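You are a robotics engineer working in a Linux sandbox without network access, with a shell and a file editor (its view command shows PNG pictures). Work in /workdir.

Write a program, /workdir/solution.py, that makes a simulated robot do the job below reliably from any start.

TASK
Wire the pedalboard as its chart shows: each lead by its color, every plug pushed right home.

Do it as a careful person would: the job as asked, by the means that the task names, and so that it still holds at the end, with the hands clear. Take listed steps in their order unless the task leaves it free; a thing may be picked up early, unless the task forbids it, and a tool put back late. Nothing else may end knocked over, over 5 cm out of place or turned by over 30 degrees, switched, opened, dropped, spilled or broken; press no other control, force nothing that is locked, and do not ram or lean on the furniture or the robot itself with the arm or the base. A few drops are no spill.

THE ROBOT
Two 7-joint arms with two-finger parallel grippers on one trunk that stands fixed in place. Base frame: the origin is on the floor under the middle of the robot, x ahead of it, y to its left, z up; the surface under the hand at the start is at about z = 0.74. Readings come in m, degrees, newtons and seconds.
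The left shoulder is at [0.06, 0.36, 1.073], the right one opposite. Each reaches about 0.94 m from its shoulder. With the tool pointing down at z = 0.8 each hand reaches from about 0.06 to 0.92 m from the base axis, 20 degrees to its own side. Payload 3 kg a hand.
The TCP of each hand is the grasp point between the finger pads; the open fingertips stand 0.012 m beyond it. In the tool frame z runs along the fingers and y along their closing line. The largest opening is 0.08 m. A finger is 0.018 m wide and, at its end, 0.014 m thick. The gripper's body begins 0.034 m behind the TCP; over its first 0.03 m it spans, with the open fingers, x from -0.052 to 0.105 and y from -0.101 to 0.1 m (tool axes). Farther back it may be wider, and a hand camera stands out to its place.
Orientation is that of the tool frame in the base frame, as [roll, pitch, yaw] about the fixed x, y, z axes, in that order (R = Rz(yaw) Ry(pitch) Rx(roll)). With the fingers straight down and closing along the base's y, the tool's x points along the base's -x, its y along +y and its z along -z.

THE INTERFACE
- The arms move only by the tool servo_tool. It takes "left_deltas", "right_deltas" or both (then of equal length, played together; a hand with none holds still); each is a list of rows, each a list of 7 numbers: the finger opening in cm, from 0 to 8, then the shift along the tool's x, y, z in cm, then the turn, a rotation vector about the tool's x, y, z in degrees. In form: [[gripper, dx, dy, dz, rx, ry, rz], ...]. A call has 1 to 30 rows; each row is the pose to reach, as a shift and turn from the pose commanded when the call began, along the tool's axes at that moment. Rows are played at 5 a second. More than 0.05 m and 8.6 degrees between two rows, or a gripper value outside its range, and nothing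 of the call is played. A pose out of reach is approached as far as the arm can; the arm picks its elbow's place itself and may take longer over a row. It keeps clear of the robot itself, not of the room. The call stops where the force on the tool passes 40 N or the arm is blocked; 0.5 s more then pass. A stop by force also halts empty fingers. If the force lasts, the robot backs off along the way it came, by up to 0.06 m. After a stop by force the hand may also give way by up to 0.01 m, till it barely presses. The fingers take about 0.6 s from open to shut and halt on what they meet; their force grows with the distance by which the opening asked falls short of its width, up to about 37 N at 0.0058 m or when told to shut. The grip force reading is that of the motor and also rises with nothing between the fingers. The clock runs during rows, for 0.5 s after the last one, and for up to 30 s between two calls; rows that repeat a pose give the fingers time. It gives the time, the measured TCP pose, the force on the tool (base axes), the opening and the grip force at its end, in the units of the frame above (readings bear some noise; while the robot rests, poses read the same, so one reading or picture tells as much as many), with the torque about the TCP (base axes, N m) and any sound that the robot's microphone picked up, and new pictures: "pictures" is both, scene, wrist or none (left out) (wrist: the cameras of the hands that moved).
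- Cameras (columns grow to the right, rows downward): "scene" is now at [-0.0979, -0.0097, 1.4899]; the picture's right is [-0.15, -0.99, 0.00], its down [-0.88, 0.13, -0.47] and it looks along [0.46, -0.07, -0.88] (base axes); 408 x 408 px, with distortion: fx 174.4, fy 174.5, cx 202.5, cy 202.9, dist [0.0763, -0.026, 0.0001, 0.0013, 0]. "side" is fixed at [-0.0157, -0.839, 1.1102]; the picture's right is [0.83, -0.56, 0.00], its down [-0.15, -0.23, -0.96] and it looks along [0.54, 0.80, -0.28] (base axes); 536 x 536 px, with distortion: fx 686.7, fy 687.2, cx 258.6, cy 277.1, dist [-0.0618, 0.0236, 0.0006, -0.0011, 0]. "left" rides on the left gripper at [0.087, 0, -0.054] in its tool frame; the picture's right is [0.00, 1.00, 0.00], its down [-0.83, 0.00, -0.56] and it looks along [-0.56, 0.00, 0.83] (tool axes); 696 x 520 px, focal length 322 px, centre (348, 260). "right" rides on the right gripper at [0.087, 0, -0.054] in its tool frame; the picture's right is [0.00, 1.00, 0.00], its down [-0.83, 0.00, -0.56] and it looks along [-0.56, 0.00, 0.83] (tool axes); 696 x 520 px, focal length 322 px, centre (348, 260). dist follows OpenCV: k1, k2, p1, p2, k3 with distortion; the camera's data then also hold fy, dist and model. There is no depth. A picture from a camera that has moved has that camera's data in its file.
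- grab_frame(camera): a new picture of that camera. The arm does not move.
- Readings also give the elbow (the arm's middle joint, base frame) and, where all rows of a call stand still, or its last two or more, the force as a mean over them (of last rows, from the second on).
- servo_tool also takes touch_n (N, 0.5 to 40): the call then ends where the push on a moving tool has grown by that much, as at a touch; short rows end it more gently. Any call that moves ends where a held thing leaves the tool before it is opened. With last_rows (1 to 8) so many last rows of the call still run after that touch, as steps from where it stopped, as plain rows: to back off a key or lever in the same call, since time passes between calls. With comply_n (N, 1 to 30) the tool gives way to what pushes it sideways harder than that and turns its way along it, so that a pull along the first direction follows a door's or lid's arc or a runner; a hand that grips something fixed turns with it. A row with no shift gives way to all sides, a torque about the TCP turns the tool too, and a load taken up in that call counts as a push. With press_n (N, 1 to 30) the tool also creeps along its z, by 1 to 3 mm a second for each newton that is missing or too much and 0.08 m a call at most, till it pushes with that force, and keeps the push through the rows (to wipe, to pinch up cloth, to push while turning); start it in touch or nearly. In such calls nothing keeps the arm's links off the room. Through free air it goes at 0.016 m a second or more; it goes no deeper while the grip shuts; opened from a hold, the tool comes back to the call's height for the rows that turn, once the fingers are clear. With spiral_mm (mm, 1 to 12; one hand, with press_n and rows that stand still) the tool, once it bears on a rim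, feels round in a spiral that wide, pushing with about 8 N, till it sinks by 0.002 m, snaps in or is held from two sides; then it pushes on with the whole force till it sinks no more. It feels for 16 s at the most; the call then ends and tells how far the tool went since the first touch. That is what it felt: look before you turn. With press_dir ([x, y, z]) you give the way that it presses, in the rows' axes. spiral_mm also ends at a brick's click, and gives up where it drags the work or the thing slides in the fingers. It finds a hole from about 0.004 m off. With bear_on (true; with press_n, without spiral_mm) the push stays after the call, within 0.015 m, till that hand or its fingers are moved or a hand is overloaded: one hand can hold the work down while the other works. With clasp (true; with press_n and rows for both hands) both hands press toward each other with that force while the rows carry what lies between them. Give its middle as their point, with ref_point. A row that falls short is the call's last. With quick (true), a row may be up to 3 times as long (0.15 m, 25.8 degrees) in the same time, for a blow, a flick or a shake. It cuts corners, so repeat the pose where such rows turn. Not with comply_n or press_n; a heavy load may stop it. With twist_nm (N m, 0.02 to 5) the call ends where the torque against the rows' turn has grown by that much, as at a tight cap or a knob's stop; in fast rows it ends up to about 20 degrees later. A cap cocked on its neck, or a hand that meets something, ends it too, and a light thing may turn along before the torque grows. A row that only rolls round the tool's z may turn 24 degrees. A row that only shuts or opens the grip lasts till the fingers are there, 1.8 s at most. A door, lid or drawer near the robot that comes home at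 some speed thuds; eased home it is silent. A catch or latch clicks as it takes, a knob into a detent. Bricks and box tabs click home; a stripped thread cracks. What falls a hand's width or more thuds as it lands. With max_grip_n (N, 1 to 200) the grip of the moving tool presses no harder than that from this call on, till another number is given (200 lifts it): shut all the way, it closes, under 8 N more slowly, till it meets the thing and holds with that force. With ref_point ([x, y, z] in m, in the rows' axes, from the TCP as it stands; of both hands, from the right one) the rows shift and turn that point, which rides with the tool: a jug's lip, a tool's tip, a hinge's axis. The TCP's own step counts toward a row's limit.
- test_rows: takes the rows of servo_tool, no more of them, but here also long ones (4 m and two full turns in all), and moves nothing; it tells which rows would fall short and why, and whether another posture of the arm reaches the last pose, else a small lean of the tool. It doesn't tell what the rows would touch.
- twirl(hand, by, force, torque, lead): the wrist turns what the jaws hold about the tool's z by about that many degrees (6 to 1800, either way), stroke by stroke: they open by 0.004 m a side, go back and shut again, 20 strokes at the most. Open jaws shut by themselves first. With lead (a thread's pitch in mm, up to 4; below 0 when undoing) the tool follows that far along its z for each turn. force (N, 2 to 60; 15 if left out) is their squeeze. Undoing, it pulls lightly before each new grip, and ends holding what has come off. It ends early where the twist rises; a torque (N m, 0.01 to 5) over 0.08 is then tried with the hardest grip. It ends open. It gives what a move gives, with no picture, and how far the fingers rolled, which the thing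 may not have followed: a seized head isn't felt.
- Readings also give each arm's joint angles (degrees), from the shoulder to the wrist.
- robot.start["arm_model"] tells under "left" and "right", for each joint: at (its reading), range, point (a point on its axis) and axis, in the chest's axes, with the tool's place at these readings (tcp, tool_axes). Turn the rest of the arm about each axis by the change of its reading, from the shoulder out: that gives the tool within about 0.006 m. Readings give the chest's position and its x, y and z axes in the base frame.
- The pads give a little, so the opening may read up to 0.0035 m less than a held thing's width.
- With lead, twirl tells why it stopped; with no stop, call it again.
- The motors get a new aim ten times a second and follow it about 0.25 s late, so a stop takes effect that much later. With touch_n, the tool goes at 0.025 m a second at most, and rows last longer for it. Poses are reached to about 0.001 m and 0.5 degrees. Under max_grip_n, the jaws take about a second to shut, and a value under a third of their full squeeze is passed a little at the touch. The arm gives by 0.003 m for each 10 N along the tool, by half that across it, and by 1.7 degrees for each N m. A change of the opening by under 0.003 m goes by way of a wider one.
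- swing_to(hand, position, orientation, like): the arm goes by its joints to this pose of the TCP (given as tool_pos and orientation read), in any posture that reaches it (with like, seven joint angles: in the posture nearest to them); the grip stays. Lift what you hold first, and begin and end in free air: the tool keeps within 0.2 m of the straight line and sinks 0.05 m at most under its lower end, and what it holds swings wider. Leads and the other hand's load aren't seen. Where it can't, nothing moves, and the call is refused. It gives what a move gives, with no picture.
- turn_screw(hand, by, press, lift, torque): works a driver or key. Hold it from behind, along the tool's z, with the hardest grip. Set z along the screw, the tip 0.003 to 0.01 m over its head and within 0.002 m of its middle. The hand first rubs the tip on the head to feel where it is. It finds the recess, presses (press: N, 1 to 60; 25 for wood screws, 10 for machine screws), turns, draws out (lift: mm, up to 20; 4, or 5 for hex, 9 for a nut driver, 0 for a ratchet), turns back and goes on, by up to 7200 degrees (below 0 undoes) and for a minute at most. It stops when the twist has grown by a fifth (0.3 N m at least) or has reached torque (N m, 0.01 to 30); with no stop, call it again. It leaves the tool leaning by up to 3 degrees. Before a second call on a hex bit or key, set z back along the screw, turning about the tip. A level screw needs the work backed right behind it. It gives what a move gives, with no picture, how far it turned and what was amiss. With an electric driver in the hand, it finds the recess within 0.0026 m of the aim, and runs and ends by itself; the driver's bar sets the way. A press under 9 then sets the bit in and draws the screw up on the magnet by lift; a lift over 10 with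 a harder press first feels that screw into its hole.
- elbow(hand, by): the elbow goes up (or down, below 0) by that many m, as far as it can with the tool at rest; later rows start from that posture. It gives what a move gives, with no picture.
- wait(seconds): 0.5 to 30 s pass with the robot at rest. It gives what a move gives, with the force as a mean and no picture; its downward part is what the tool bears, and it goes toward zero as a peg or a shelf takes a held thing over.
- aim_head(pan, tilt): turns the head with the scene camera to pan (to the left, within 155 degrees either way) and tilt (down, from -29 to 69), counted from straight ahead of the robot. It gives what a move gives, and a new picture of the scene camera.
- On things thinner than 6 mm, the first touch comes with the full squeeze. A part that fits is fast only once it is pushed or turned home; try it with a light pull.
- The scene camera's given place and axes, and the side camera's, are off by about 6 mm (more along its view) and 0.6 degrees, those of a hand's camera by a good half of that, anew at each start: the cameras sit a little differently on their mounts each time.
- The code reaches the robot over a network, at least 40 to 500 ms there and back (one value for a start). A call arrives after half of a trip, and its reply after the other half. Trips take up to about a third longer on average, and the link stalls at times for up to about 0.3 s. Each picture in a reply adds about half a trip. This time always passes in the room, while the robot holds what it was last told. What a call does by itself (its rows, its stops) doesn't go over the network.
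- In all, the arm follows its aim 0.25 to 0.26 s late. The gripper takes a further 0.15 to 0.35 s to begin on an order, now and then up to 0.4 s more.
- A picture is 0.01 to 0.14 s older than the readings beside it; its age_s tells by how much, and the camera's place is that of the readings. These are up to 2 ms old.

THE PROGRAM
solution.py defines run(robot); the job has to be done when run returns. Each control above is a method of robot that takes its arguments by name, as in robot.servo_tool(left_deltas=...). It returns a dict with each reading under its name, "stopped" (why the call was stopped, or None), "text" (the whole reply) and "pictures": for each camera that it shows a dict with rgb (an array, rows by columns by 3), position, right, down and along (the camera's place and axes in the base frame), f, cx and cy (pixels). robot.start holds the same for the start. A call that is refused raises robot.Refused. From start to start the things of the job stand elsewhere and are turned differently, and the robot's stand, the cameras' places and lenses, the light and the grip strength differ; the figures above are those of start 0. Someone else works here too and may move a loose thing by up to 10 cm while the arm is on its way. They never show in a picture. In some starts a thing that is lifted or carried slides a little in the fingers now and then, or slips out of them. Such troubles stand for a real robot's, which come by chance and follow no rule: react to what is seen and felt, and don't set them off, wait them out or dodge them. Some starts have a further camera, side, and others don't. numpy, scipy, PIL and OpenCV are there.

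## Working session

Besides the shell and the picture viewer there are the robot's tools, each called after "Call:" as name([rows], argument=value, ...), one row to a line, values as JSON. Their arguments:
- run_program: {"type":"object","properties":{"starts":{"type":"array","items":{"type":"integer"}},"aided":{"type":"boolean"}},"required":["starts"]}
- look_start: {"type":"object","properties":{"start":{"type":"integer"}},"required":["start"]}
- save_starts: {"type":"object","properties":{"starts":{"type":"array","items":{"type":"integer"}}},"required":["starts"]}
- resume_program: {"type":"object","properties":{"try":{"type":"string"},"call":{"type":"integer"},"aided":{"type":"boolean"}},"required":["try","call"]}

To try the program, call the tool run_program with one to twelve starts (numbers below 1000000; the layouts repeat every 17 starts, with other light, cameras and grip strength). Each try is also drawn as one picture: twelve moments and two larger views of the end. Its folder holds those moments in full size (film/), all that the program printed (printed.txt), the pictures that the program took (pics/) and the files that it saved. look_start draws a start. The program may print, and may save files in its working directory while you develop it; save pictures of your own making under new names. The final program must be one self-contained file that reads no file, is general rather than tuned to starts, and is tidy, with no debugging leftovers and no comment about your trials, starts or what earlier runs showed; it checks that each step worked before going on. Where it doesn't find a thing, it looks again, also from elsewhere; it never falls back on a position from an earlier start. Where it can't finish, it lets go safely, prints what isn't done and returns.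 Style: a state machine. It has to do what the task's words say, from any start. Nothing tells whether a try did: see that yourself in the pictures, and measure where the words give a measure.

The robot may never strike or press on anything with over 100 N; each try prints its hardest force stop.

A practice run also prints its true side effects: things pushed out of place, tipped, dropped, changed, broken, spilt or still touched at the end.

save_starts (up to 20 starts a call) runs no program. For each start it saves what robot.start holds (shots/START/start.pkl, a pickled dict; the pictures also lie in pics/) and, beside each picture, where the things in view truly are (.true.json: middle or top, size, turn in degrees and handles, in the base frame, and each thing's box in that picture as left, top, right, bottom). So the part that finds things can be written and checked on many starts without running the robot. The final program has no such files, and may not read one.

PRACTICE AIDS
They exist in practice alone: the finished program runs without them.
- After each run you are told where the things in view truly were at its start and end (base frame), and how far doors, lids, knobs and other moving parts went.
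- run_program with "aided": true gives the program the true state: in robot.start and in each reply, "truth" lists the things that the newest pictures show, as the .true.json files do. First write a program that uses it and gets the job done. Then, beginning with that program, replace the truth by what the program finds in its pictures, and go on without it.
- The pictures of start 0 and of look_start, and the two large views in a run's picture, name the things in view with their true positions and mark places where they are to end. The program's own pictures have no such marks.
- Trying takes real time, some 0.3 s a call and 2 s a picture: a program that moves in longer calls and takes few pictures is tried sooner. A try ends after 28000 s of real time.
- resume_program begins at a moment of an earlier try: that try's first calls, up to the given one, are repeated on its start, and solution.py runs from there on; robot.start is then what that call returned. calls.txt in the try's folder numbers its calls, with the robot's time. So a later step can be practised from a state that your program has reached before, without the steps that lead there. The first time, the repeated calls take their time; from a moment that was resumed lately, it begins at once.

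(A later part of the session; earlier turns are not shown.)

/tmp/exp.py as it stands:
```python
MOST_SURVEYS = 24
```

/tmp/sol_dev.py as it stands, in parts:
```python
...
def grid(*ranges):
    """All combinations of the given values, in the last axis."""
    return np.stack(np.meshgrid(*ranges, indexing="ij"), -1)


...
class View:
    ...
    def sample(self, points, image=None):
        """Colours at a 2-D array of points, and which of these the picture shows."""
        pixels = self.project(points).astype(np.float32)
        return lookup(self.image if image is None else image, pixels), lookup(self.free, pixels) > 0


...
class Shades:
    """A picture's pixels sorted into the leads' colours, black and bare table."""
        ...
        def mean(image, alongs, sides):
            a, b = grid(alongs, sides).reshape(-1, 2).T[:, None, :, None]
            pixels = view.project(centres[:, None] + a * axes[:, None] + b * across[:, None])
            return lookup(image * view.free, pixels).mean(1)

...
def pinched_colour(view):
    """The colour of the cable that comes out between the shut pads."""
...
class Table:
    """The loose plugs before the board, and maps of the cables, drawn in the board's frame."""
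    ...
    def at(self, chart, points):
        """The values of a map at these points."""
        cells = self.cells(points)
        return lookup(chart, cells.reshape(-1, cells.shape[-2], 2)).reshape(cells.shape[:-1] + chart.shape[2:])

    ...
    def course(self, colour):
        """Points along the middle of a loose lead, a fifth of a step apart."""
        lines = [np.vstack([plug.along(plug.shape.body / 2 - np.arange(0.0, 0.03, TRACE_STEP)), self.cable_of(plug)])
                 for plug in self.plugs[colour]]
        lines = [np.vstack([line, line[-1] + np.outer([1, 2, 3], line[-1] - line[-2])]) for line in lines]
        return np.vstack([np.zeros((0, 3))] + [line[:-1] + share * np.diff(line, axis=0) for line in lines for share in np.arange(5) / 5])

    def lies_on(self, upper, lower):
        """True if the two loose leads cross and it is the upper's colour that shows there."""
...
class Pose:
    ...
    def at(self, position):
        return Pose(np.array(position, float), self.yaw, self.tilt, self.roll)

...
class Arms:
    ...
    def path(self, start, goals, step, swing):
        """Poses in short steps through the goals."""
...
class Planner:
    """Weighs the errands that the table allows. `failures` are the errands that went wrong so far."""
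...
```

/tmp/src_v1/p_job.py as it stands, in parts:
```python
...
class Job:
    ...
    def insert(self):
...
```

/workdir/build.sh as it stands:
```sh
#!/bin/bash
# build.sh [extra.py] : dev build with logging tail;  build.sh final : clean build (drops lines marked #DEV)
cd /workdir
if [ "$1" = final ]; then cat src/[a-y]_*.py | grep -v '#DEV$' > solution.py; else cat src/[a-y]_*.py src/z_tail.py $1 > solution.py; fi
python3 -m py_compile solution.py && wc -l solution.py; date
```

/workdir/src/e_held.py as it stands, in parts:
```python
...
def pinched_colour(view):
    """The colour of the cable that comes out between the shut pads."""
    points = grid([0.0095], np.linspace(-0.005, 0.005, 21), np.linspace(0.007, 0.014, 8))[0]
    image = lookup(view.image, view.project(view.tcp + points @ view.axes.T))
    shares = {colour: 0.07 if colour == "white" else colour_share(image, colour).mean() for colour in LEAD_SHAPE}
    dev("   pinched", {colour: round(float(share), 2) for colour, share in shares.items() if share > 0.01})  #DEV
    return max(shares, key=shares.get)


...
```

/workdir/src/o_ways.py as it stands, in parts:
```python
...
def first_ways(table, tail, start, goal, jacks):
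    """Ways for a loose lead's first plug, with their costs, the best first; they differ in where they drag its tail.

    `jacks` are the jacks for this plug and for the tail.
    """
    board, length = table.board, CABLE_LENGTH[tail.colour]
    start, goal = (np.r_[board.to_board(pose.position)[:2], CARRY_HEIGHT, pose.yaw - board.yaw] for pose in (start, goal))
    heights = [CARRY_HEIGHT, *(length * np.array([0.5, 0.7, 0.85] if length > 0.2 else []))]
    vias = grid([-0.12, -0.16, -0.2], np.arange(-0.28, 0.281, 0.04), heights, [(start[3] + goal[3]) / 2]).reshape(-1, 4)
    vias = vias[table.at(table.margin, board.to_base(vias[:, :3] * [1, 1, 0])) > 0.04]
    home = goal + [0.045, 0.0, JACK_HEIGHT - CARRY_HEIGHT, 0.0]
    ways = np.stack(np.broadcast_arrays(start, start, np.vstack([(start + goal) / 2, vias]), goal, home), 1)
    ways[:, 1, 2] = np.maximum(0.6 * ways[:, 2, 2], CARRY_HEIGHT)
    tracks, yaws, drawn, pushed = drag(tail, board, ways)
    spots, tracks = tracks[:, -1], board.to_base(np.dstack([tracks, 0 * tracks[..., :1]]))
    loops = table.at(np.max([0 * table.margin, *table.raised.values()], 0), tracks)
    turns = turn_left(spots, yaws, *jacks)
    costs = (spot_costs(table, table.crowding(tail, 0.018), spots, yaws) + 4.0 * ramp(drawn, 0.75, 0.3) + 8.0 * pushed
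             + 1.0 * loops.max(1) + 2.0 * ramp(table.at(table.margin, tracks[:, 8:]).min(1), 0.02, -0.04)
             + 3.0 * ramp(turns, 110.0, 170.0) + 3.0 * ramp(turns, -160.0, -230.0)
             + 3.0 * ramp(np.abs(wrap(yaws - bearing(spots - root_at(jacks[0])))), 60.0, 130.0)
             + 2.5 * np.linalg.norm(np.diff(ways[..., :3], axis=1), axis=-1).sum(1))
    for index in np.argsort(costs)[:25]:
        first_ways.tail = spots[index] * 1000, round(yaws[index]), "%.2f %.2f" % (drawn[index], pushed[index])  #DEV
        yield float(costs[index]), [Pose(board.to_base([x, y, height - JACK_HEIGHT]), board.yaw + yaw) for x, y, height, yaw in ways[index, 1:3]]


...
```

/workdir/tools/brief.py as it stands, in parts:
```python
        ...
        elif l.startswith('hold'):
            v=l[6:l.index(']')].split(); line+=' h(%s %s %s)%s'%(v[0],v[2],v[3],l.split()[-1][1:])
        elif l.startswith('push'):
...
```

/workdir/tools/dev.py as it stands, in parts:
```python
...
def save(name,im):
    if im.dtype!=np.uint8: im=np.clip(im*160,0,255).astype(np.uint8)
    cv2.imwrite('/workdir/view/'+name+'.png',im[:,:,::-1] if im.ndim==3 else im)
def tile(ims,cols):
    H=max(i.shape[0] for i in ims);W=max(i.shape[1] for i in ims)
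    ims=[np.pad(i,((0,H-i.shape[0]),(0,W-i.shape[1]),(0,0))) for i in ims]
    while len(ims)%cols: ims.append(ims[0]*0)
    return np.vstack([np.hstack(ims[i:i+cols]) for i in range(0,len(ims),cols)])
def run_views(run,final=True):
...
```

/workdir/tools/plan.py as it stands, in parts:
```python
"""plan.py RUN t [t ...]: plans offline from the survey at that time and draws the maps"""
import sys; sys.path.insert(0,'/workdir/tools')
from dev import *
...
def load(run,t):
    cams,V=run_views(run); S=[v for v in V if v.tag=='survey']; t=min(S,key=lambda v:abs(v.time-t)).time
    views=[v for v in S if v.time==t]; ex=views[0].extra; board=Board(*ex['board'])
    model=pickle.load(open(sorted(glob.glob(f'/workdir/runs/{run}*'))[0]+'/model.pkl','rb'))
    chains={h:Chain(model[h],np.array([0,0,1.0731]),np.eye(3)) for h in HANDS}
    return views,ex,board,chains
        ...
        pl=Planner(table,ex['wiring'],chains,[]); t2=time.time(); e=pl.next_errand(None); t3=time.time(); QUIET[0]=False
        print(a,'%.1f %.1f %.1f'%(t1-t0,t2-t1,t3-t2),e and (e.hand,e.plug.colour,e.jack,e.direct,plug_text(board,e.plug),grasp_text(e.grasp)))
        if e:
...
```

View /workdir/view/a.png

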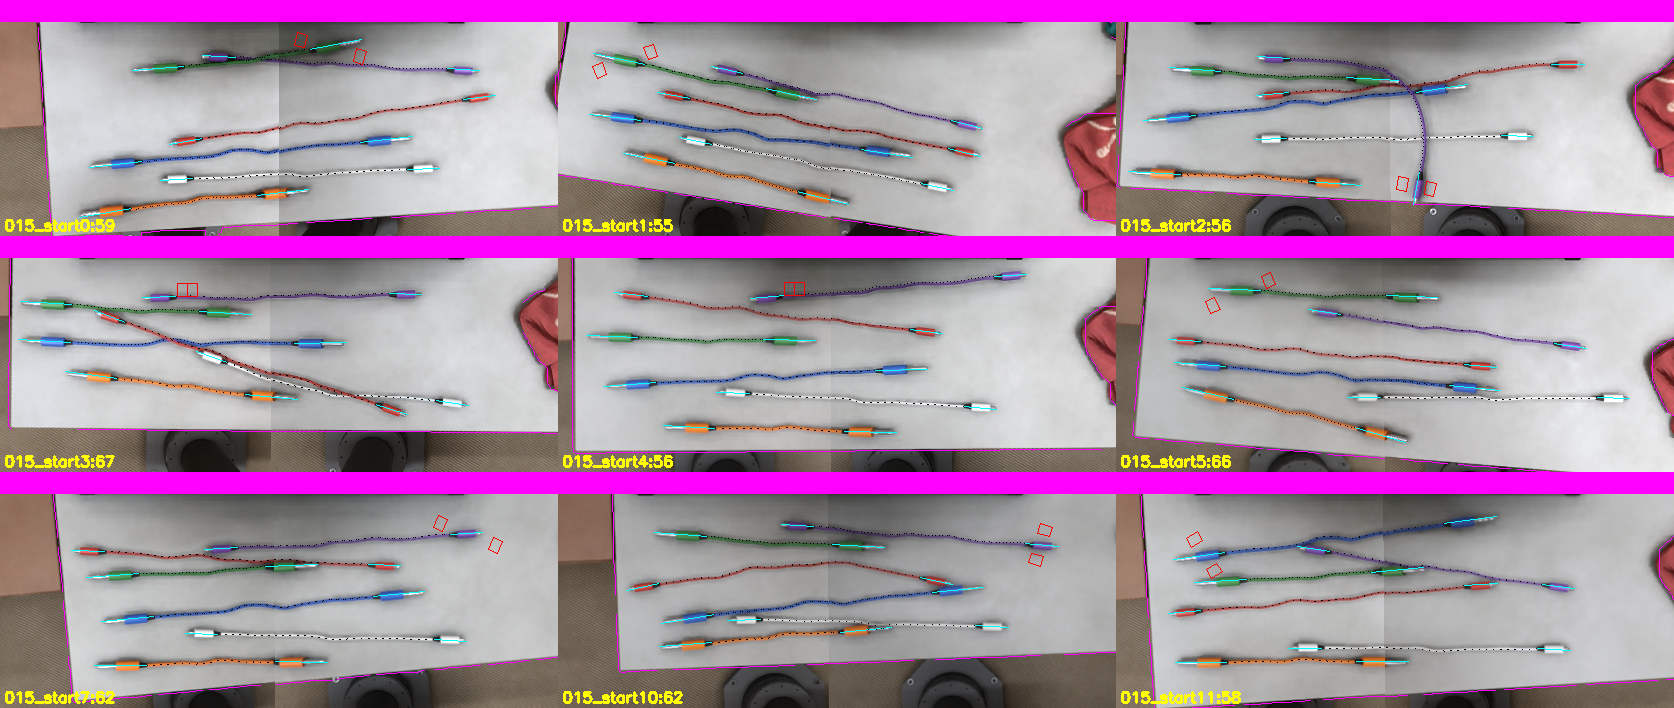

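```bash
cd /workdir && sed -i 's/+ 8.0 \* pushed/+ 10.0 * pushed/' src/o_ways.py && cat > /tmp/top.py <<'EOF'
import sys; sys.path.insert(0,'/workdir/tools')
from plan import *
ims=[]
for a in sys.argv[1:]:
    run,t=a.split(':'); views,ex,board,chains=load(run,float(t))
    table=Table([Shades(v,board,ex['plugged']) for v in views]); pl=Planner(table,ex['wiring'],chains,[])
    for u,l in itertools.combinations(ex['wiring'],2):
        near=cdist(table.course(u)[:,:2],table.course(l)[:,:2])<0.005
        if near.any():
            print(a,u,l,'%.1f %.1f'%(table.at(table.lying[u],table.course(l)[near.any(0)]).sum(),table.at(table.lying[l],table.course(u)[near.any(1)]).sum()),table.lies_on(u,l),table.lies_on(l,u))
            c=table.course(u)[near.any(1)].mean(0)
            pts=c+grid(np.arange(0.03,-0.03,-0.0004),np.arange(0.05,-0.05,-0.0004),[0.])[:,:,0]
            v=min(views,key=lambda v:np.linalg.norm(v.eye-c)); im=np.clip(180*v.sample(pts)[0],0,255).astype(np.uint8)
            cv2.putText(im,'%s %s %s'%(run[9:],u,l),(2,12),0,0.45,(255,255,0),1); ims.append(im)
save('a',tile(ims,6))
EOF
python3 /tmp/top.py 015_start0:59 015_start1:55 015_start2:56 015_start3:67 015_start5:66 015_start7:62 015_start8:55 015_start10:62 015_start11:58
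```

```text
015_start0:59 green purple 24.8 0.0 True False
015_start2:56 blue purple 0.0 10.3 False True
015_start2:56 white purple 0.0 5.6 False True
015_start2:56 purple red 9.8 0.0 True False
015_start3:67 blue red 0.0 8.0 False True
015_start3:67 white red 0.0 15.9 False True
015_start10:62 orange white 9.3 6.8 False False
```

View /workdir/view/a.png

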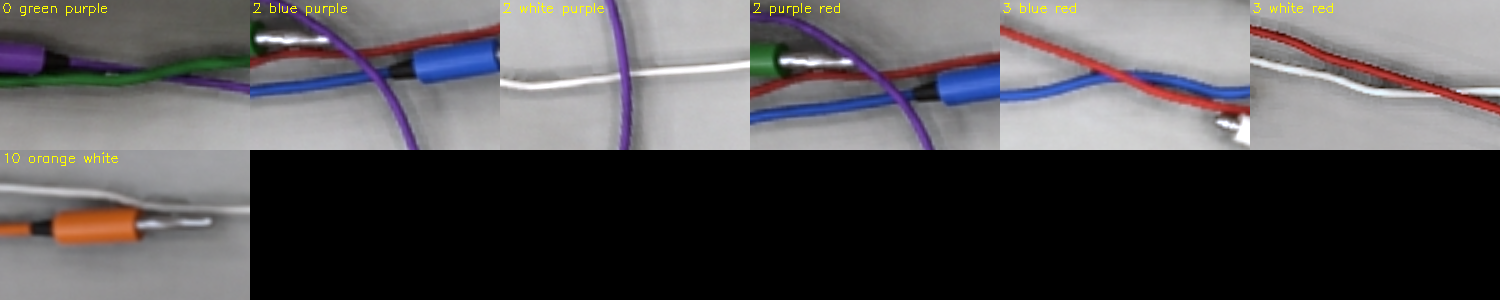

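```bash
cd /workdir && cat > /tmp/thin2.py <<'EOF'
import sys; sys.path.insert(0,'/workdir/tools')
from dev import *
for d in sorted(glob.glob('/workdir/runs/015*')):
    run=d.split('/')[-1]
    cams,V=run_views(run)
    for v in V:
        if v.tag=='lift' and 0.0005<v.opening<0.0075:
            print(run[9:],round(v.time),v.extra['colour'],end=' '); pinched_colour(v)
EOF
python3 /tmp/thin2.py; echo 'MOST_SURVEYS = 34' > /tmp/exp.py; ./build.sh /tmp/exp.py; python3 -m pyflakes solution.py 2>/dev/null | head
```

```text
0 696 orange    pinched {'orange': 0.42, 'white': 0.07}
0 741 orange    pinched {'orange': 0.24, 'white': 0.07}
0 1123 purple    pinched {'white': 0.07, 'purple': 0.46}
1 393 green    pinched {'blue': 0.14, 'green': 0.48, 'white': 0.07}
10 867 red    pinched {'green': 0.38, 'white': 0.07}
11 912 blue    pinched {'blue': 0.06, 'green': 0.02, 'white': 0.07, 'purple': 0.15}
11 966 blue    pinched {'blue': 0.45, 'white': 0.07, 'purple': 0.01}
11 1013 blue    pinched {'blue': 0.4, 'white': 0.07}
2 910 red    pinched {'white': 0.07, 'red': 0.28}
3 186 blue    pinched {'green': 0.1, 'white': 0.07, 'red': 0.47}
3 679 white    pinched {'white': 0.07, 'red': 0.44}
4 155 red    pinched {'green': 0.09, 'white': 0.07, 'red': 0.31}
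4 787 purple    pinched {'green': 0.14, 'white': 0.07, 'purple': 0.39}
4 836 purple    pinched {'white': 0.07, 'purple': 0.32}
7 1349 purple    pinched {'white': 0.07, 'purple': 0.27}
8 901 green    pinched {'green': 0.53, 'white': 0.07}
8 1140 purple    pinched {'white': 0.07, 'purple': 0.29}
2008 solution.py
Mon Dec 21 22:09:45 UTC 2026
```

```bash
cd /workdir && sed -i 's/colour: 0.07 if colour == "white"/colour: 0.17 if colour == "white"/' src/e_held.py && ./build.sh /tmp/exp.py
```

```text
2008 solution.py
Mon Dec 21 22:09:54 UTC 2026
```

Call:
run_program(starts=[19,20,23,24,26,27,28,29,30,31,32,33])

```text
start 19: the simulator could not run this start; take another

start 20: the simulator could not run this start; take another

start 23: the program did not end by itself; ended at 333 s after 92 calls; force stops 0; side effects: none; picture: runs/016_start23/film.png
truly, at the start (base frame, m): orange lead middle [0.352, 0.072, 0.745]; orange plug middle [0.353, 0.197, 0.747], turned 179.0 degrees; orange plug middle [0.367, -0.051, 0.747], turned 7.0 degrees; white lead middle [0.337, -0.089, 0.743]; white plug middle [0.322, 0.081, 0.745], turned -176.0 degrees; white plug middle [0.355, -0.26, 0.745], turned 6.0 degrees; blue lead middle [0.4, 0.066, 0.743]; blue plug middle [0.392, 0.255, 0.747], turned 141.0 degrees; blue plug middle [0.409, -0.123, 0.747], turned 137.0 degrees; red lead middle [0.464, 0.063, 0.743]; red plug middle [0.456, 0.269, 0.745], turned -179.0 degrees; red plug middle [0.474, -0.143, 0.745], turned 4.0 degrees; green lead middle [0.506, 0.127, 0.744]; green plug middle [0.502, 0.251, 0.747], turned -178.0 degrees; green plug middle [0.513, 0.003, 0.747], turned 3.0 degrees; purple lead middle [0.489, -0.086, 0.743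]
truly, at the end (base frame, m): orange lead middle [0.347, 0.072, 0.744]; orange plug middle [0.34, 0.196, 0.747], turned 3.0 degrees; orange plug middle [0.348, -0.052, 0.747], turned 179.0 degrees; white lead middle [0.334, -0.09, 0.743]; white plug middle [0.321, 0.081, 0.746], turned 159.0 degrees; white plug middle [0.354, -0.259, 0.746], turned 25.0 degrees; blue lead middle [0.371, 0.063, 0.744]; blue plug middle [0.353, 0.251, 0.747], turned -172.0 degrees; blue plug middle [0.396, -0.125, 0.747], turned 11.0 degrees; red lead middle [0.442, 0.061, 0.743]; red plug middle [0.454, 0.265, 0.746], turned 152.0 degrees; red plug middle [0.469, -0.141, 0.746], turned 73.0 degrees; green lead middle [0.455, -0.186, 0.771]; green plug middle [0.359, -0.117, 0.748], turned 34.0 degrees; green plug middle [0.573, -0.202, 0.786], turned -86.0 degrees; purple lead middle [0.466, -0.086, 0.744]

start 24: the simulator could not run this start; take another

start 26: the simulator could not run this start; take another

start 27: the simulator could not run this start; take another

start 28: the simulator could not run this start; take another

start 29: the program ran to its end; ended at 1601 s after 496 calls; force stops 0; side effects: none; picture: runs/016_start29/film.png
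truly, at the start (base frame, m): orange lead middle [0.386, 0.096, 0.744]; orange plug middle [0.381, 0.221, 0.747], turned 3.0 degrees; orange plug middle [0.39, -0.028, 0.747], turned -179.0 degrees; white lead middle [0.465, -0.141, 0.744]; white plug middle [0.43, 0.026, 0.745], turned -173.0 degrees; white plug middle [0.484, -0.31, 0.745], turned -2.0 degrees; blue lead middle [0.446, 0.087, 0.744]; blue plug middle [0.452, 0.276, 0.747], turned 173.0 degrees; blue plug middle [0.438, -0.102, 0.747], turned -11.0 degrees; red lead middle [0.468, -0.061, 0.743]; red plug middle [0.49, 0.144, 0.745], turned 171.0 degrees; red plug middle [0.438, -0.264, 0.745], turned -8.0 degrees; green lead middle [0.522, 0.117, 0.744]; green plug middle [0.523, 0.242, 0.747], turned 180.0 degrees; green plug middle [0.518, -0.007, 0.747], turned -3.0 degrees; purple lead middle [0.532, -0.068, 0.743]
truly, at the end (base frame, m): orange lead middle [0.511, 0.177, 0.781]; orange plug middle [0.586, 0.205, 0.786], turned -87.0 degrees; orange plug middle [0.589, 0.16, 0.786], turned -87.0 degrees; white lead middle [0.512, 0.067, 0.776]; white plug middle [0.583, 0.129, 0.786], turned 93.0 degrees; white plug middle [0.591, -0.027, 0.786], turned -86.0 degrees; blue lead middle [0.497, 0.01, 0.77]; blue plug middle [0.592, 0.098, 0.786], turned 52.0 degrees; blue plug middle [0.598, -0.076, 0.786], turned -88.0 degrees; red lead middle [0.501, -0.104, 0.769]; red plug middle [0.589, 0.011, 0.786], turned 94.0 degrees; red plug middle [0.601, -0.214, 0.786], turned -93.0 degrees; green lead middle [0.532, -0.163, 0.774]; green plug middle [0.604, -0.137, 0.786], turned -85.0 degrees; green plug middle [0.607, -0.182, 0.786], turned 94.0 degrees; purple lead middle [0.511, -0.033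, 0.762]
Not done: the blue lead's plug was not seen to be right home in the jack chorus in.

start 30: the simulator could not run this start; take another

start 31: the simulator could not run this start; take another

start 32: the simulator could not run this start; take another

start 33: the simulator could not run this start; take another
```

```bash
cd /workdir; ls -la runs/016*/ | head -60; free -m; df -h /workdir /tmp; nproc; cat runs/016_start23/printed.txt | tail; tail -5 runs/016_start23/log.txt; tail -3 runs/016_start23/calls.txt | cut -c1-300
```

```text
runs/016_start19/:
total 144
drwxr-xr-x  4 agent agent   4096 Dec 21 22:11 .
drwxr-xr-x 61 agent agent   4096 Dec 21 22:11 ..
drwxr-xr-x  2 agent agent   4096 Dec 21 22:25 .link
-rw-r--r--  1 agent agent   2454 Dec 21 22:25 log.txt
-rw-r--r--  1 agent agent   1720 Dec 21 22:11 model.pkl
drwxr-xr-x  2 agent agent   4096 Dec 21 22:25 pics
-rw-r--r--  1 agent agent      0 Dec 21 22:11 printed.txt
-rw-r--r--  1 agent agent 104238 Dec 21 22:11 solution.py
-rw-r--r--  1 agent agent  12411 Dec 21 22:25 views.pkl

runs/016_start20/:
total 140
drwxr-xr-x  4 agent agent   4096 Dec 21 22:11 .
drwxr-xr-x 61 agent agent   4096 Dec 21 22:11 ..
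drwxr-xr-x  2 agent agent   4096 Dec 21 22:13 .link
-rw-r--r--  1 agent agent   2248 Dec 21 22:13 log.txt
-rw-r--r--  1 agent agent   1720 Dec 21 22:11 model.pkl
drwxr-xr-x  2 agent agent   4096 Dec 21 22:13 pics
-rw-r--r--  1 agent agent      0 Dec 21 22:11 printed.txt
-rw-r--r--  1 agent agent 104238 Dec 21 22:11 solution.py
-rw-r--r--  1 agent agent  11536 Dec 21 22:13 views.pkl

runs/016_start23/:
total 1164
drwxr-xr-x  4 agent agent    4096 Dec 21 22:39 .
drwxr-xr-x 61 agent agent    4096 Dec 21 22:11 ..
-rw-r--r--  1 agent agent    1923 Jan  1  1970 calls.txt
drwxr-xr-x  2 agent agent    4096 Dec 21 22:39 film
-rw-r--r--  1 agent agent 1029045 Jan  1  1970 film.png
-rw-r--r--  1 agent agent    4211 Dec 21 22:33 log.txt
-rw-r--r--  1 agent agent    1720 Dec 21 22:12 model.pkl
drwxr-xr-x  2 agent agent    4096 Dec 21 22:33 pics
-rw-r--r--  1 agent agent       0 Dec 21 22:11 printed.txt
-rw-r--r--  1 agent agent  104238 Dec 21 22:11 solution.py
-rw-r--r--  1 agent agent   18440 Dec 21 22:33 views.pkl

runs/016_start24/:
total 144
drwxr-xr-x  4 agent agent   4096 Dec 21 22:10 .
drwxr-xr-x 61 agent agent   4096 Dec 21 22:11 ..
drwxr-xr-x  2 agent agent   4096 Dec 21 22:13 .link
-rw-r--r--  1 agent agent   2513 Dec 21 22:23 log.txt
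-rw-r--r--  1 agent agent   1720 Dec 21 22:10 model.pkl
drwxr-xr-x  2 agent agent   4096 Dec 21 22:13 pics
-rw-r--r--  1 agent agent      0 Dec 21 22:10 printed.txt
-rw-r--r--  1 agent agent 104238 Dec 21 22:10 solution.py
-rw-r--r--  1 agent agent  12399 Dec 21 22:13 views.pkl

runs/016_start26/:
total 156
drwxr-xr-x  4 agent agent   4096 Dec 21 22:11 .
drwxr-xr-x 61 agent agent   4096 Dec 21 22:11 ..
drwxr-xr-x  2 agent agent   4096 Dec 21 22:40 .link
-rw-r--r--  1 agent agent   4749 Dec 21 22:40 log.txt
-rw-r--r--  1 agent agent   1720 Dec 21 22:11 model.pkl
drwxr-xr-x  2 agent agent   4096 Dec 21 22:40 pics
-rw-r--r--  1 agent agent      0 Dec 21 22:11 printed.txt
-rw-r--r--  1 agent agent 104238 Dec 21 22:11 solution.py
               total        used        free      shared  buff/cache   available
Mem:            3987         252        3837          13          42        3734
Swap:              0           0           0
Filesystem      Size  Used Avail Use% Mounted on
/dev/vda        252G  3.2G   78G   4% /
/dev/vda        252G  3.2G   78G   4% /
2
   seats {11: -0.2}
   order ['green', 'red', 'purple', 'blue', 'orange', 'white']
   green 10 (d206 y-102 h6 yaw122 p0 s1.00) 0.0 [body skew-34 tilt4 open44 behind-3 z14 cost1.6]
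== approach t=320
  >> left green 10 False (d206 y-102 h6 yaw-238 p0 s1.00) [cable skew0 tilt4 open18 behind83 z14 cost5.2]
90 320.5 s servo_tool
91 327.9 s swing_to
92 333.3 s swing_to
```

```bash
cd /workdir && python3 tools/brief.py 016 | cut -c1-420
```

```text
##### 016_start19
 58: R purple 5 (d232 y-41 h6 yaw170 p0 s1.00) [body skew0 tilt4 open25 behind2 z14 cost0.0] fit[body skew0 tilt4 open25 behind2 z14 cost0.0] shut 9.8 h(1.9 8. -4.1).82 h(2. 8.3 -4.5).82 spiral 8.2 [-6.5 -0.6 0.8] snap P9/18
 162: R purple 9 (d86 y-190 h6 yaw-32 p0 s0.93) [body skew-12 tilt4 open29 behind6 z14 cost0.7] fit[body skew0 tilt4 open25 behind6 z14 cost0.3] shut 9.6 h(4.7 8.4 -3.6).84 end 208
##### 016_start20
 62: R purple 5 INDIRECT (d56 y156 h6 yaw91 p0 s0.99) [rake skew0 tilt24 open0 behind39 z16 cost4.5] cable 0.71 [-1. 0. 0.] RAKE
 101: L purple 5 (d109 y160 h6 yaw87 p0 s0.99) [body skew0 tilt4 open25 behind2 z17 cost2.8] fit[body skew0 tilt2 open25 behind2 z17 cost2.7] down True [0.4 -0.6 2.7] [0.5 0.2 2.4] shut 9.2 h(3.4 13.8 -2.4).93 LAY_DOWN place [-150. 150.] 90.0 1.8
 end 152
##### 016_start23
 59: R green 11 INDIRECT (d48 y23 h6 yaw-92 p0 s0.98) [rake skew0 tilt24 open0 behind43 z16 cost4.5] cable 0.89 [-1.5 -0.5 0.] RAKE
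 99: L green 11 (d108 y25 h6 yaw-91 p0 s0.98) [body skew0 tilt4 open27 behind2 z17 cost1.9] fit[body skew0 tilt2 open27 behind2 z17 cost1.7] shut 12.1 h(2. 9.2 -0.6).93 h(2.4 9.3 0.3).00 P31/14*
 188: L green 10 INDIRECT (d194 y-87 h6 yaw-246 p0 s0.99) [cable skew0 tilt4 open18 behind73 z14 cost5.0] cable 0.82 [-0.5 0. 0.] shut 3.7 lifted False 3.7 over 0.00 [3.7 -0.2 -2.5] PUT_BACK FAILED
 276: R green 10 INDIRECT (d205 y-101 h6 yaw122 p0 s1.00) [cable skew0 tilt4 open18 behind73 z14 cost5.0] cable 0.84 [0. 0. 0.] shut 0.2 PUT_BACK FAILED
 320: L green 10 INDIRECT (d206 y-102 h6 yaw-238 p0 s1.00) [cable skew0 tilt4 open18 behind83 z14 cost5.2] end 320
##### 016_start24
 67: R purple 9 (d57 y-274 h6 yaw-88 p0 s0.95) [body skew-64 tilt14 open68 behind-3 z16 cost2.9] fit[body skew-64 tilt14 open68 behind-3 z16 cost2.9] shut 9.7 h(6.1 11.1 -15.).57 h(10. 13.5 -13.1).73 P13/12*
 146: L purple 5 (d87 y19 h6 yaw90 p0 s1.00) [body skew51 tilt4 open52 behind-1 z17 cost4.6] fit[body skew51 tilt4 open52 behind-1 z17 cost4.6] shut 9.9 h(5.9 7.9 -9.6).61 h(11.6 13.3 -10.4).52 GIVE_UP_JACK LAY_DOWN end 189
##### 016_start26
 63: L purple 5 (d73 y56 h6 yaw91 p0 s0.98) [body skew64 tilt4 open62 behind-3 z14 cost3.2] fit[body skew64 tilt5 open62 behind-3 z15 cost3.6] shut 9.9 h(4.9 7.6 -5.8).77 h(4.9 7.6 -6.).73 P10/23*
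 152: R purple 9 (d109 y-199 h6 yaw-39 p0 s1.00) [body skew0 tilt4 open25 behind-2 z17 cost2.8] fit[body skew0 tilt-9 open25 behind-2 z18 cost2.8] shut 9.7 h(-1. 9.6 -1.9).89 h(-1.2 9.3 -1.6).98 spiral 8.7 [-6.2 -0.6 -0.7] snap P10/17
 274: R red 6 (d126 y37 h6 yaw96 p0 s1.00) [body skew0 tilt4 open25 behind2 z17 cost2.7] fit[body skew0 tilt2 open25 behind2 z17 cost2.5] shut 9.3 h(2.3 11.5 -2.3).95 h(2.1 11.3 -2.1).86 P10/16*
 403: R red 12 (d73 y-338 h6 yaw-71 p0 s0.98) [body skew0 tilt4 open25 behind-2 z14 cost0.5] fit[body skew12 tilt2 open29 behind2 z14 cost0.5] down True [-1. 0.3 -0.9] [-0.2 0.3 -0.1] shut 9.7 end 433
##### 016_start27
 66: L purple 9 (d72 y-296 h5 yaw-95 p0 s0.89) [body skew12 tilt4 open29 behind2 z13 cost0.5] fit[body skew12 tilt3 open29 behind2 z14 cost0.5] shut 10.0 h(1. 9.1 -4.2).91 h(1. 8.7 -3.3).93 P10/21*
 171: L purple 5 (d75 y43 h6 yaw-8 p0 s1.00) [body skew0 tilt4 open25 behind2 z17 cost2.5] fit[body skew0 tilt11 open25 behind2 z18 cost2.5] shut 10.0 h(5.4 8.9 -9.3).70 h(3.1 7.6 -10.).75 spiral 7.5 [-6.1 0.5 1.1] snap P8/21
 285: L green 10 (d60 y199 h6 yaw85 p0 s0.92) [body skew64 tilt14 open71 behind-3 z16 cost2.9] fit[body skew64 tilt14 open71 behind-3 z16 cost2.9] shut 12.4 h(7.5 10.4 -12.8).75 h(7.6 10.6 -12.).75 P30/17*
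 end 401
##### 016_start28
 55: R blue 4 (d87 y254 h6 yaw99 p0 s1.00) [body skew-24 tilt4 open32 behind-3 z14 cost1.9] fit[body skew-24 tilt3 open32 behind1 z14 cost2.0] shut 12.1 h(0.3 8.6 -4.6).86 h(0.3 8.4 -3.8).93 P30/15*
 128: R blue 8 (d46 y-159 h6 yaw-45 p0 s1.00) [body skew-24 tilt24 open38 behind1 z16 cost1.6] fit[body skew-24 tilt23 open38 behind1 z16 cost1.6] shut 12.0 h(0.7 10.7 -22.3).84 h(-0.7 9.8 -22.4).82 P30/20*
 201: R purple 9 (d132 y-240 h6 yaw-99 p0 s0.86) [body skew0 tilt4 open25 behind2 z14 cost0.0] fit[body skew0 tilt3 open25 behind2 z14 cost0.0] shut 9.7 h(1. 7.5 -3.9).91 h(1.8 7.8 -2.6).91 P10/23*
 329: R green 11 (d110 y-5 h6 yaw-87 p0 s0.96) [body skew0 tilt4 open27 behind2 z14 cost0.2] fit[body skew0 tilt2 open21 behind2 z14 cost0.7] shut 12.1 h(2.4 6.9 -2.1).82 end 423
##### 016_start29
 54: R purple 9 (d84 y-249 h6 yaw-93 p0 s0.89) [body skew-58 tilt4 open62 behind-2 z14 cost2.3] fit[body skew-58 tilt4 open62 behind-2 z14 cost2.3] shut 9.9 h(3.9 8.2 -3.9).80 h(5.4 8.9 -2.4).89 P11/15*
 136: R purple 5 (d53 y39 h6 yaw8 p0 s1.00) [body skew0 tilt14 open25 behind2 z15 cost0.3] fit[body skew0 tilt7 open25 behind2 z14 cost0.4] shut 10.2 h(-1.4 5.9 -12.6).91 h(-1.7 5.9 -13.4).80 spiral 7.2 [-6.4 -0.3 1.] snap P8/17
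 212: L green 10 (d69 y225 h6 yaw88 p0 s0.92) [body skew64 tilt4 open71 behind-3 z14 cost2.6] fit[body skew64 tilt4 open71 behind-3 z14 cost2.6] shut 12.5 h(12.3 9.4 -3.6).50 h(13.6 10. -1.1).70 P32/11*
 364: L green 11 (d156 y-14 h6 yaw-265 p0 s0.98) [body skew-43 tilt4 open51 behind-4 z17 cost3.5] fit[body skew-43 tilt4 open51 behind-4 z16 cost3.5] down True [-1.1 0.3 1.2] [0.2 -0.1 1.4] shut 12.3 h(-10.1 10.8 -3.).93 LAY_DOWN place [-190. -180.] -150.0 3.5
 472: L green 11 (d221 y-167 h6 yaw-155 p0 s0.83) [body skew0 tilt4 open27 behind2 z14 cost0.0] fit[body skew0 tilt-1 open27 behind2 z13 cost0.0] shut 12.6 h(1.7 6.8 -2.6).93 h(1.8 6.9 -2.5).95 P29/18 P32/18*
 554: L blue 4 (d137 y268 h6 yaw78 p0 s0.99) [body skew0 tilt4 open27 behind2 z14 cost0.0] fit[body skew0 tilt2 open27 behind2 z14 cost0.0] shut 12.7 h(0.8 6.2 -3.).91 h(1. 6.3 -2.6).98 P30/20*
 633: L blue 8 (d164 y-85 h6 yaw-72 p0 s1.00) [body skew0 tilt4 open27 behind2 z17 cost1.5] fit[body skew0 tilt1 open27 behind2 z16 cost1.5] shut 12.9 h(3.6 8.1 -2.8).98 h(3.7 8.1 -2.4).98 P28/23 P30/25
 seats{9: 1.8, 10: None, 8: 2.8} 715: R blue 8 (d18 y-87 h46 yaw0 p0 s0.00) [seated skew0 tilt4 open18 behind3 z50 cost0.0] down True [-1.1 -1.4 11.5] [-1.5 2. 1.4] FAILED
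 seats{9: 2.3, 8: 2.5} 739: R purple 9 (d14 y-118 h46 yaw0 p0 s0.00) [seated skew0 tilt4 open16 behind3 z50 cost0.0] shut 10.3 P8/19 P11/22 P13/24
 seats{8: 2.8} 782: R blue 8 (d18 y-87 h46 yaw0 p0 s0.00) [seated skew0 tilt4 open18 behind3 z50 cost0.0] shut 12.5 P29/19 P30/24
 seats{8: 2.5} 816: R blue 8 (d18 y-87 h46 yaw0 p0 s0.00) [seated skew0 tilt4 open18 behind3 z50 cost0.0] shut 12.8 P29/17 P30/21 P32/25
 seats{8: 2.5} 854: R white 7 (d123 y-225 h6 yaw-105 p0 s0.97) [body skew0 tilt4 open25 behind2 z14 cost0.0] fit[body skew0 tilt0 open25 behind2 z23 cost0.0] shut 9.6 h(-1.1 13.3 -23.3).70 !! move failed in move convey stopped in row 16 (right hand): the held thing left the tool; the commanded pose is now the measured one {'right': array conveyed False 0.0 [-0.1 0.4 -0.1] PUT_BACK FAILED
 seats{8: 3.3} 917: L white 7 (d191 y-80 h6 yaw-126 p0 s0.92) [body skew0 tilt4 open19 behind2 z14 cost0.6] fit[body skew0 tilt1 open25 behind2 z23 cost0.0] shut 9.6 h(-1.9 15.5 -21.9).80 h(-1.6 14. -4.9).82 GIVE_UP_JACK LAY_DOWN place [-140. 255.] 70.0 2.7
 seats{8: 3.8} 1020: L white 7 (d147 y219 h6 yaw55 p0 s0.83) [body skew0 tilt4 open25 behind2 z14 cost0.0] fit[body skew0 tilt4 open25 behind2 z14 cost0.0] down True [1. -0.7 2.5] [-0.8 -0.3 1.1] shut 10.2 h(2.8 11. -4.2).93 h(2.5 10.8 -4.3).95 P10/20*
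 seats{8: 3.0} 1105: R white 3 (d155 y114 h6 yaw51 p0 s0.99) [body skew0 tilt4 open19 behind6 z14 cost1.1] fit[body skew0 tilt3 open19 behind6 z14 cost0.8] shut 9.8 h(5.9 8.6 -3.3).77 h(5.9 8.3 -2.5).91 P10/18*
 seats{8: 3.5} 1177: R red 6 (d134 y141 h6 yaw92 p0 s0.98) [body skew0 tilt4 open25 behind2 z14 cost0.1] fit[body skew0 tilt-2 open25 behind2 z14 cost0.1] shut 10.2 h(2.4 8.9 1.4).98 h(1.8 8.3 1.8).93 P10/19*
 seats{8: 3.3} 1279: R red 12 (d178 y-286 h6 yaw-77 p0 s0.94) [body skew0 tilt4 open25 behind2 z14 cost0.0] fit[body skew0 tilt2 open25 behind2 z14 cost0.0] shut 10.3 h(2. 9.2 -1.1).84 h(0.7 8.5 -2.1).98 spiral 7.4 [-6.8 -0.5 0.2] snap P8/18
 seats{8: 3.0} 1349: R orange 1 (d210 y211 h6 yaw87 p0 s1.00) [body skew0 tilt4 open27 behind2 z14 cost0.0] fit[body skew0 tilt2 open27 behind2 z14 cost0.0] shut 12.6 h(1.4 8.1 -2.9).91 h(1.3 8. -2.7).91 P30/18*
 seats{8: 3.3} 1420: R orange 2 INDIRECT (d246 y198 h6 yaw178 p0 s0.98) [body skew-12 tilt4 open32 behind2 z14 cost0.5] fit[body skew0 tilt-5 open27 behind2 z14 cost0.0] shut 12.8 h(0.7 6.7 -6.8).98 LAY_DOWN place [-180. 75.] -90.0 1.8
 seats{8: 2.8} 1486: L orange 2 (d185 y73 h6 yaw-110 p0 s1.00) [body skew0 tilt4 open27 behind2 z14 cost0.0] fit[body skew0 tilt-1 open27 behind2 z13 cost0.0] shut 12.7 h(0.4 6.5 -4.2).93 h(0.1 6.2 -3.9).00 P30/20*
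 seats{8: 3.0}
 seats{8: 2.8}
 seats{9: None, 10: None, 4: None, 8: None, 3: None, 2: None}
 seats{8: 3.3}
 seats{8: 2.3}
 seats{9: None, 10: None, 4: None, 8: None, 3: None, 2: None}
 seats{8: 3.0}
 end 1594
##### 016_start30
 59: R purple 5 (d71 y148 h6 yaw95 p0 s1.00) [body skew64 tilt14 open68 behind-3 z15 cost2.9] fit[body skew64 tilt15 open68 behind-3 z15 cost2.9] shut 9.9 h(2.1 10.1 -14.6).80 h(1.1 9.6 -15.3).86 spiral 6.7 [-5.6 -0.3 0.6] snap P8/18
 140: L purple 9 (d63 y-138 h6 yaw-23 p0 s1.00) [body skew-34 tilt4 open39 behind1 z14 cost1.4] fit[body skew-34 tilt2 open41 behind-3 z14 cost1.7] shut 10.1 h(-4.1 7. -5.7).77 h(-2.8 7.4 -3.5).93 spiral 9.7 [-6.8 0.8 0.2] snap P10/15
 252: L blue 8 (d181 y-129 h6 yaw-90 p0 s1.00) [body skew0 tilt4 open27 behind2 z14 cost0.0] !! swing refused left it found no way there; nothing moved fit[body skew0 tilt2 open27 behind2 z14 cost0.0] shut 12.3 h(1.5 7.6 -2.7).91 h(1.3 7.2 -2.4).93 P30/17*
 360: R blue 4 (d230 y140 h6 yaw94 p0 s1.00) [body skew0 tilt4 open27 behind2 z17 cost1.5] fit[body skew0 tilt2 open21 behind-2 z14 cost0.8] shut 12.7 h(-2.6 7. -2.5).93 h(-2.8 6.6 -2.1).98 P30/16*
 468: R white 3 (d222 y16 h6 yaw132 p0 s0.98) [body skew0 tilt4 open19 behind2 z17 cost3.0] fit[body skew24 tilt3 open35 behind-3 z17 cost3.7] shut 9.9 h(-5.3 18. -14.3).45 h(-7.1 16.5 -22.).32 GIVE_UP_JACK LAY_DOWN place [-170. 90.] 90.0 1.5
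 549: R red 6 (d172 y180 h6 yaw112 p0 s1.00) [body skew0 tilt4 open25 behind2 z14 cost0.0] fit[body skew0 tilt2 open25 behind2 z14 cost0.0] shut 9.8 h(1.9 7.7 -3.8).89 h(1.7 7.6 -3.7).80 spiral 8.2 [-6.5 -0.9 -0.2] snap P9/16
 635: R red 12 (d170 y-273 h6 yaw-69 p0 s0.91) [body skew-51 tilt4 open52 behind-1 z14 cost2.1] !! move failed in move hover None {'right': array([1.2, -0.1, 67.5, 0.1, -0.1, -0.1])} {'right': array([-48., -99., 88., 174., 90., 95., -19.])} FAILED
 661: R red 12 (d170 y-272 h6 yaw-69 p0 s1.00) [body skew-51 tilt4 open52 behind-1 z14 cost5.1] fit[body skew-12 tilt3 open29 behind2 z14 cost0.5] shut 10.1 h(2.2 8.5 -1.8).89 h(1.8 8.3 -2.).98 P10/21*
 746: R green 10 (d122 y268 h6 yaw92 p0 s0.90) [body skew0 tilt4 open27 behind2 z14 cost0.0] fit[body skew0 tilt2 open27 behind2 z14 cost0.0] shut 12.7 h(2.8 7.8 -2.9).86 h(2.1 7. -2.3).98 P30/18*
 833: R white 3 (d166 y99 h6 yaw78 p0 s1.00) [body skew0 tilt4 open25 behind2 z14 cost0.0] fit[body skew0 tilt3 open25 behind2 z14 cost0.0] shut 9.8 h(1.4 9. -3.2).91 h(0.9 8.5 -2.7).95 P10/16*
 920: L white 7 (d210 y-52 h6 yaw-92 p0 s0.97) [body skew0 tilt4 open25 behind2 z14 cost0.0] fit[body skew0 tilt3 open25 behind2 z14 cost0.0] shut 9.8 h(2.3 8.3 -3.4).95 h(2. 8. -2.8).95 P10/18*
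 991: R orange 1 (d280 y195 h6 yaw100 p0 s1.00) [body skew12 tilt4 open32 behind2 z17 cost2.0] !! swing refused right it found no way there; nothing moved fit[body skew0 tilt0 open27 behind-2 z16 cost1.2] shut 12.2 h(-1.5 9.1 -0.7).00 h(-1.7 9. -1.).00 P31/12*
 1074: L orange 2 (d230 y121 h6 yaw-148 p0 s1.00) [body skew0 tilt4 open27 behind2 z14 cost0.0] fit[body skew0 tilt-1 open27 behind2 z14 cost0.0] shut 12.4 h(0.8 5.9 -3.1).91 h(1.5 6.3 -2.9).95 P31/12*
 seats{9: None, 8: None, 4: None, 10: None, 3: None, 2: None}
 end 1179
##### 016_start31
 58: L red 6 (d78 y117 h6 yaw76 p0 s1.00) [body skew43 tilt4 open44 behind-0 z14 cost1.8] fit[body skew34 tilt20 open39 behind1 z16 cost2.0] shut 9.9 h(5. 11.3 -28.2).52 h(4.5 10.8 -27.6).61 P10/20*
 140: R red 12 (d77 y-247 h6 yaw-30 p0 s1.00) [body skew0 tilt4 open25 behind2 z14 cost0.0] fit[body skew0 tilt1 open25 behind2 z14 cost0.0] shut 9.9 h(-0.1 8.2 -1.6).93 h(0. 8.2 -0.8).00 P10/22*
 205: L green 10 (d121 y203 h6 yaw96 p0 s0.96) [body skew0 tilt4 open27 behind2 z14 cost0.0] fit[body skew0 tilt3 open27 behind2 z14 cost0.0] shut 12.7 h(1.2 6.7 -3.7).91 h(0.9 6.2 -3.1).95 P31/18*
 331: L green 11 (d156 y-290 h6 yaw-103 p0 s0.88) [body skew64 tilt4 open71 behind1 z14 cost2.9] fit[body skew64 tilt2 open65 behind1 z14 cost3.7] shut 12.4 h(8.8 6.7 -5.3).68 h(9.2 6.9 -5.5).89 P30/18*
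 442: R purple 5 (d101 y90 h6 yaw100 p0 s1.00) [body skew-34 tilt4 open39 behind1 z14 cost1.5] end 451
##### 016_start32
 67: R purple 9 (d75 y-247 h7 yaw-99 p0 s0.95) [body skew-64 tilt14 open68 behind-3 z16 cost2.9] fit[body skew-64 tilt14 open68 behind-3 z16 cost2.9] shut 9.7 h(5.6 12.4 -12.8).68 h(4.6 11.7 -12.9).82 P10/22*
 153: R purple 5 (d37 y41 h7 yaw59 p0 s1.00) [body skew43 tilt24 open44 behind-0 z17 cost2.3] fit[body skew43 tilt24 open44 behind-0 z17 cost2.3] shut 9.8 h(5.2 14.4 -21.7).50 end 189
##### 016_start33
 55: L red 6 (d70 y302 h6 yaw94 p0 s0.99) [body skew0 tilt4 open25 behind-2 z14 cost0.5] fit[body skew0 tilt1 open25 behind-2 z14 cost0.3] shut 9.9 h(-1.9 7.1 -1.9).91 h(-1.8 6.9 -1.1).98 P10/21*
 152: R red 12 (d76 y-90 h6 yaw32 p0 s1.00) [body skew34 tilt4 open41 behind-3 z17 cost4.1] fit[body skew34 tilt13 open41 behind-3 z18 cost4.1] shut 10.1 h(-8.1 8.8 -4.6).75 h(-6.6 9.9 -3.3).91 GIVE_UP_JACK LAY_DOWN place [-120. -285.] -30.0 0.8
 end 216
```

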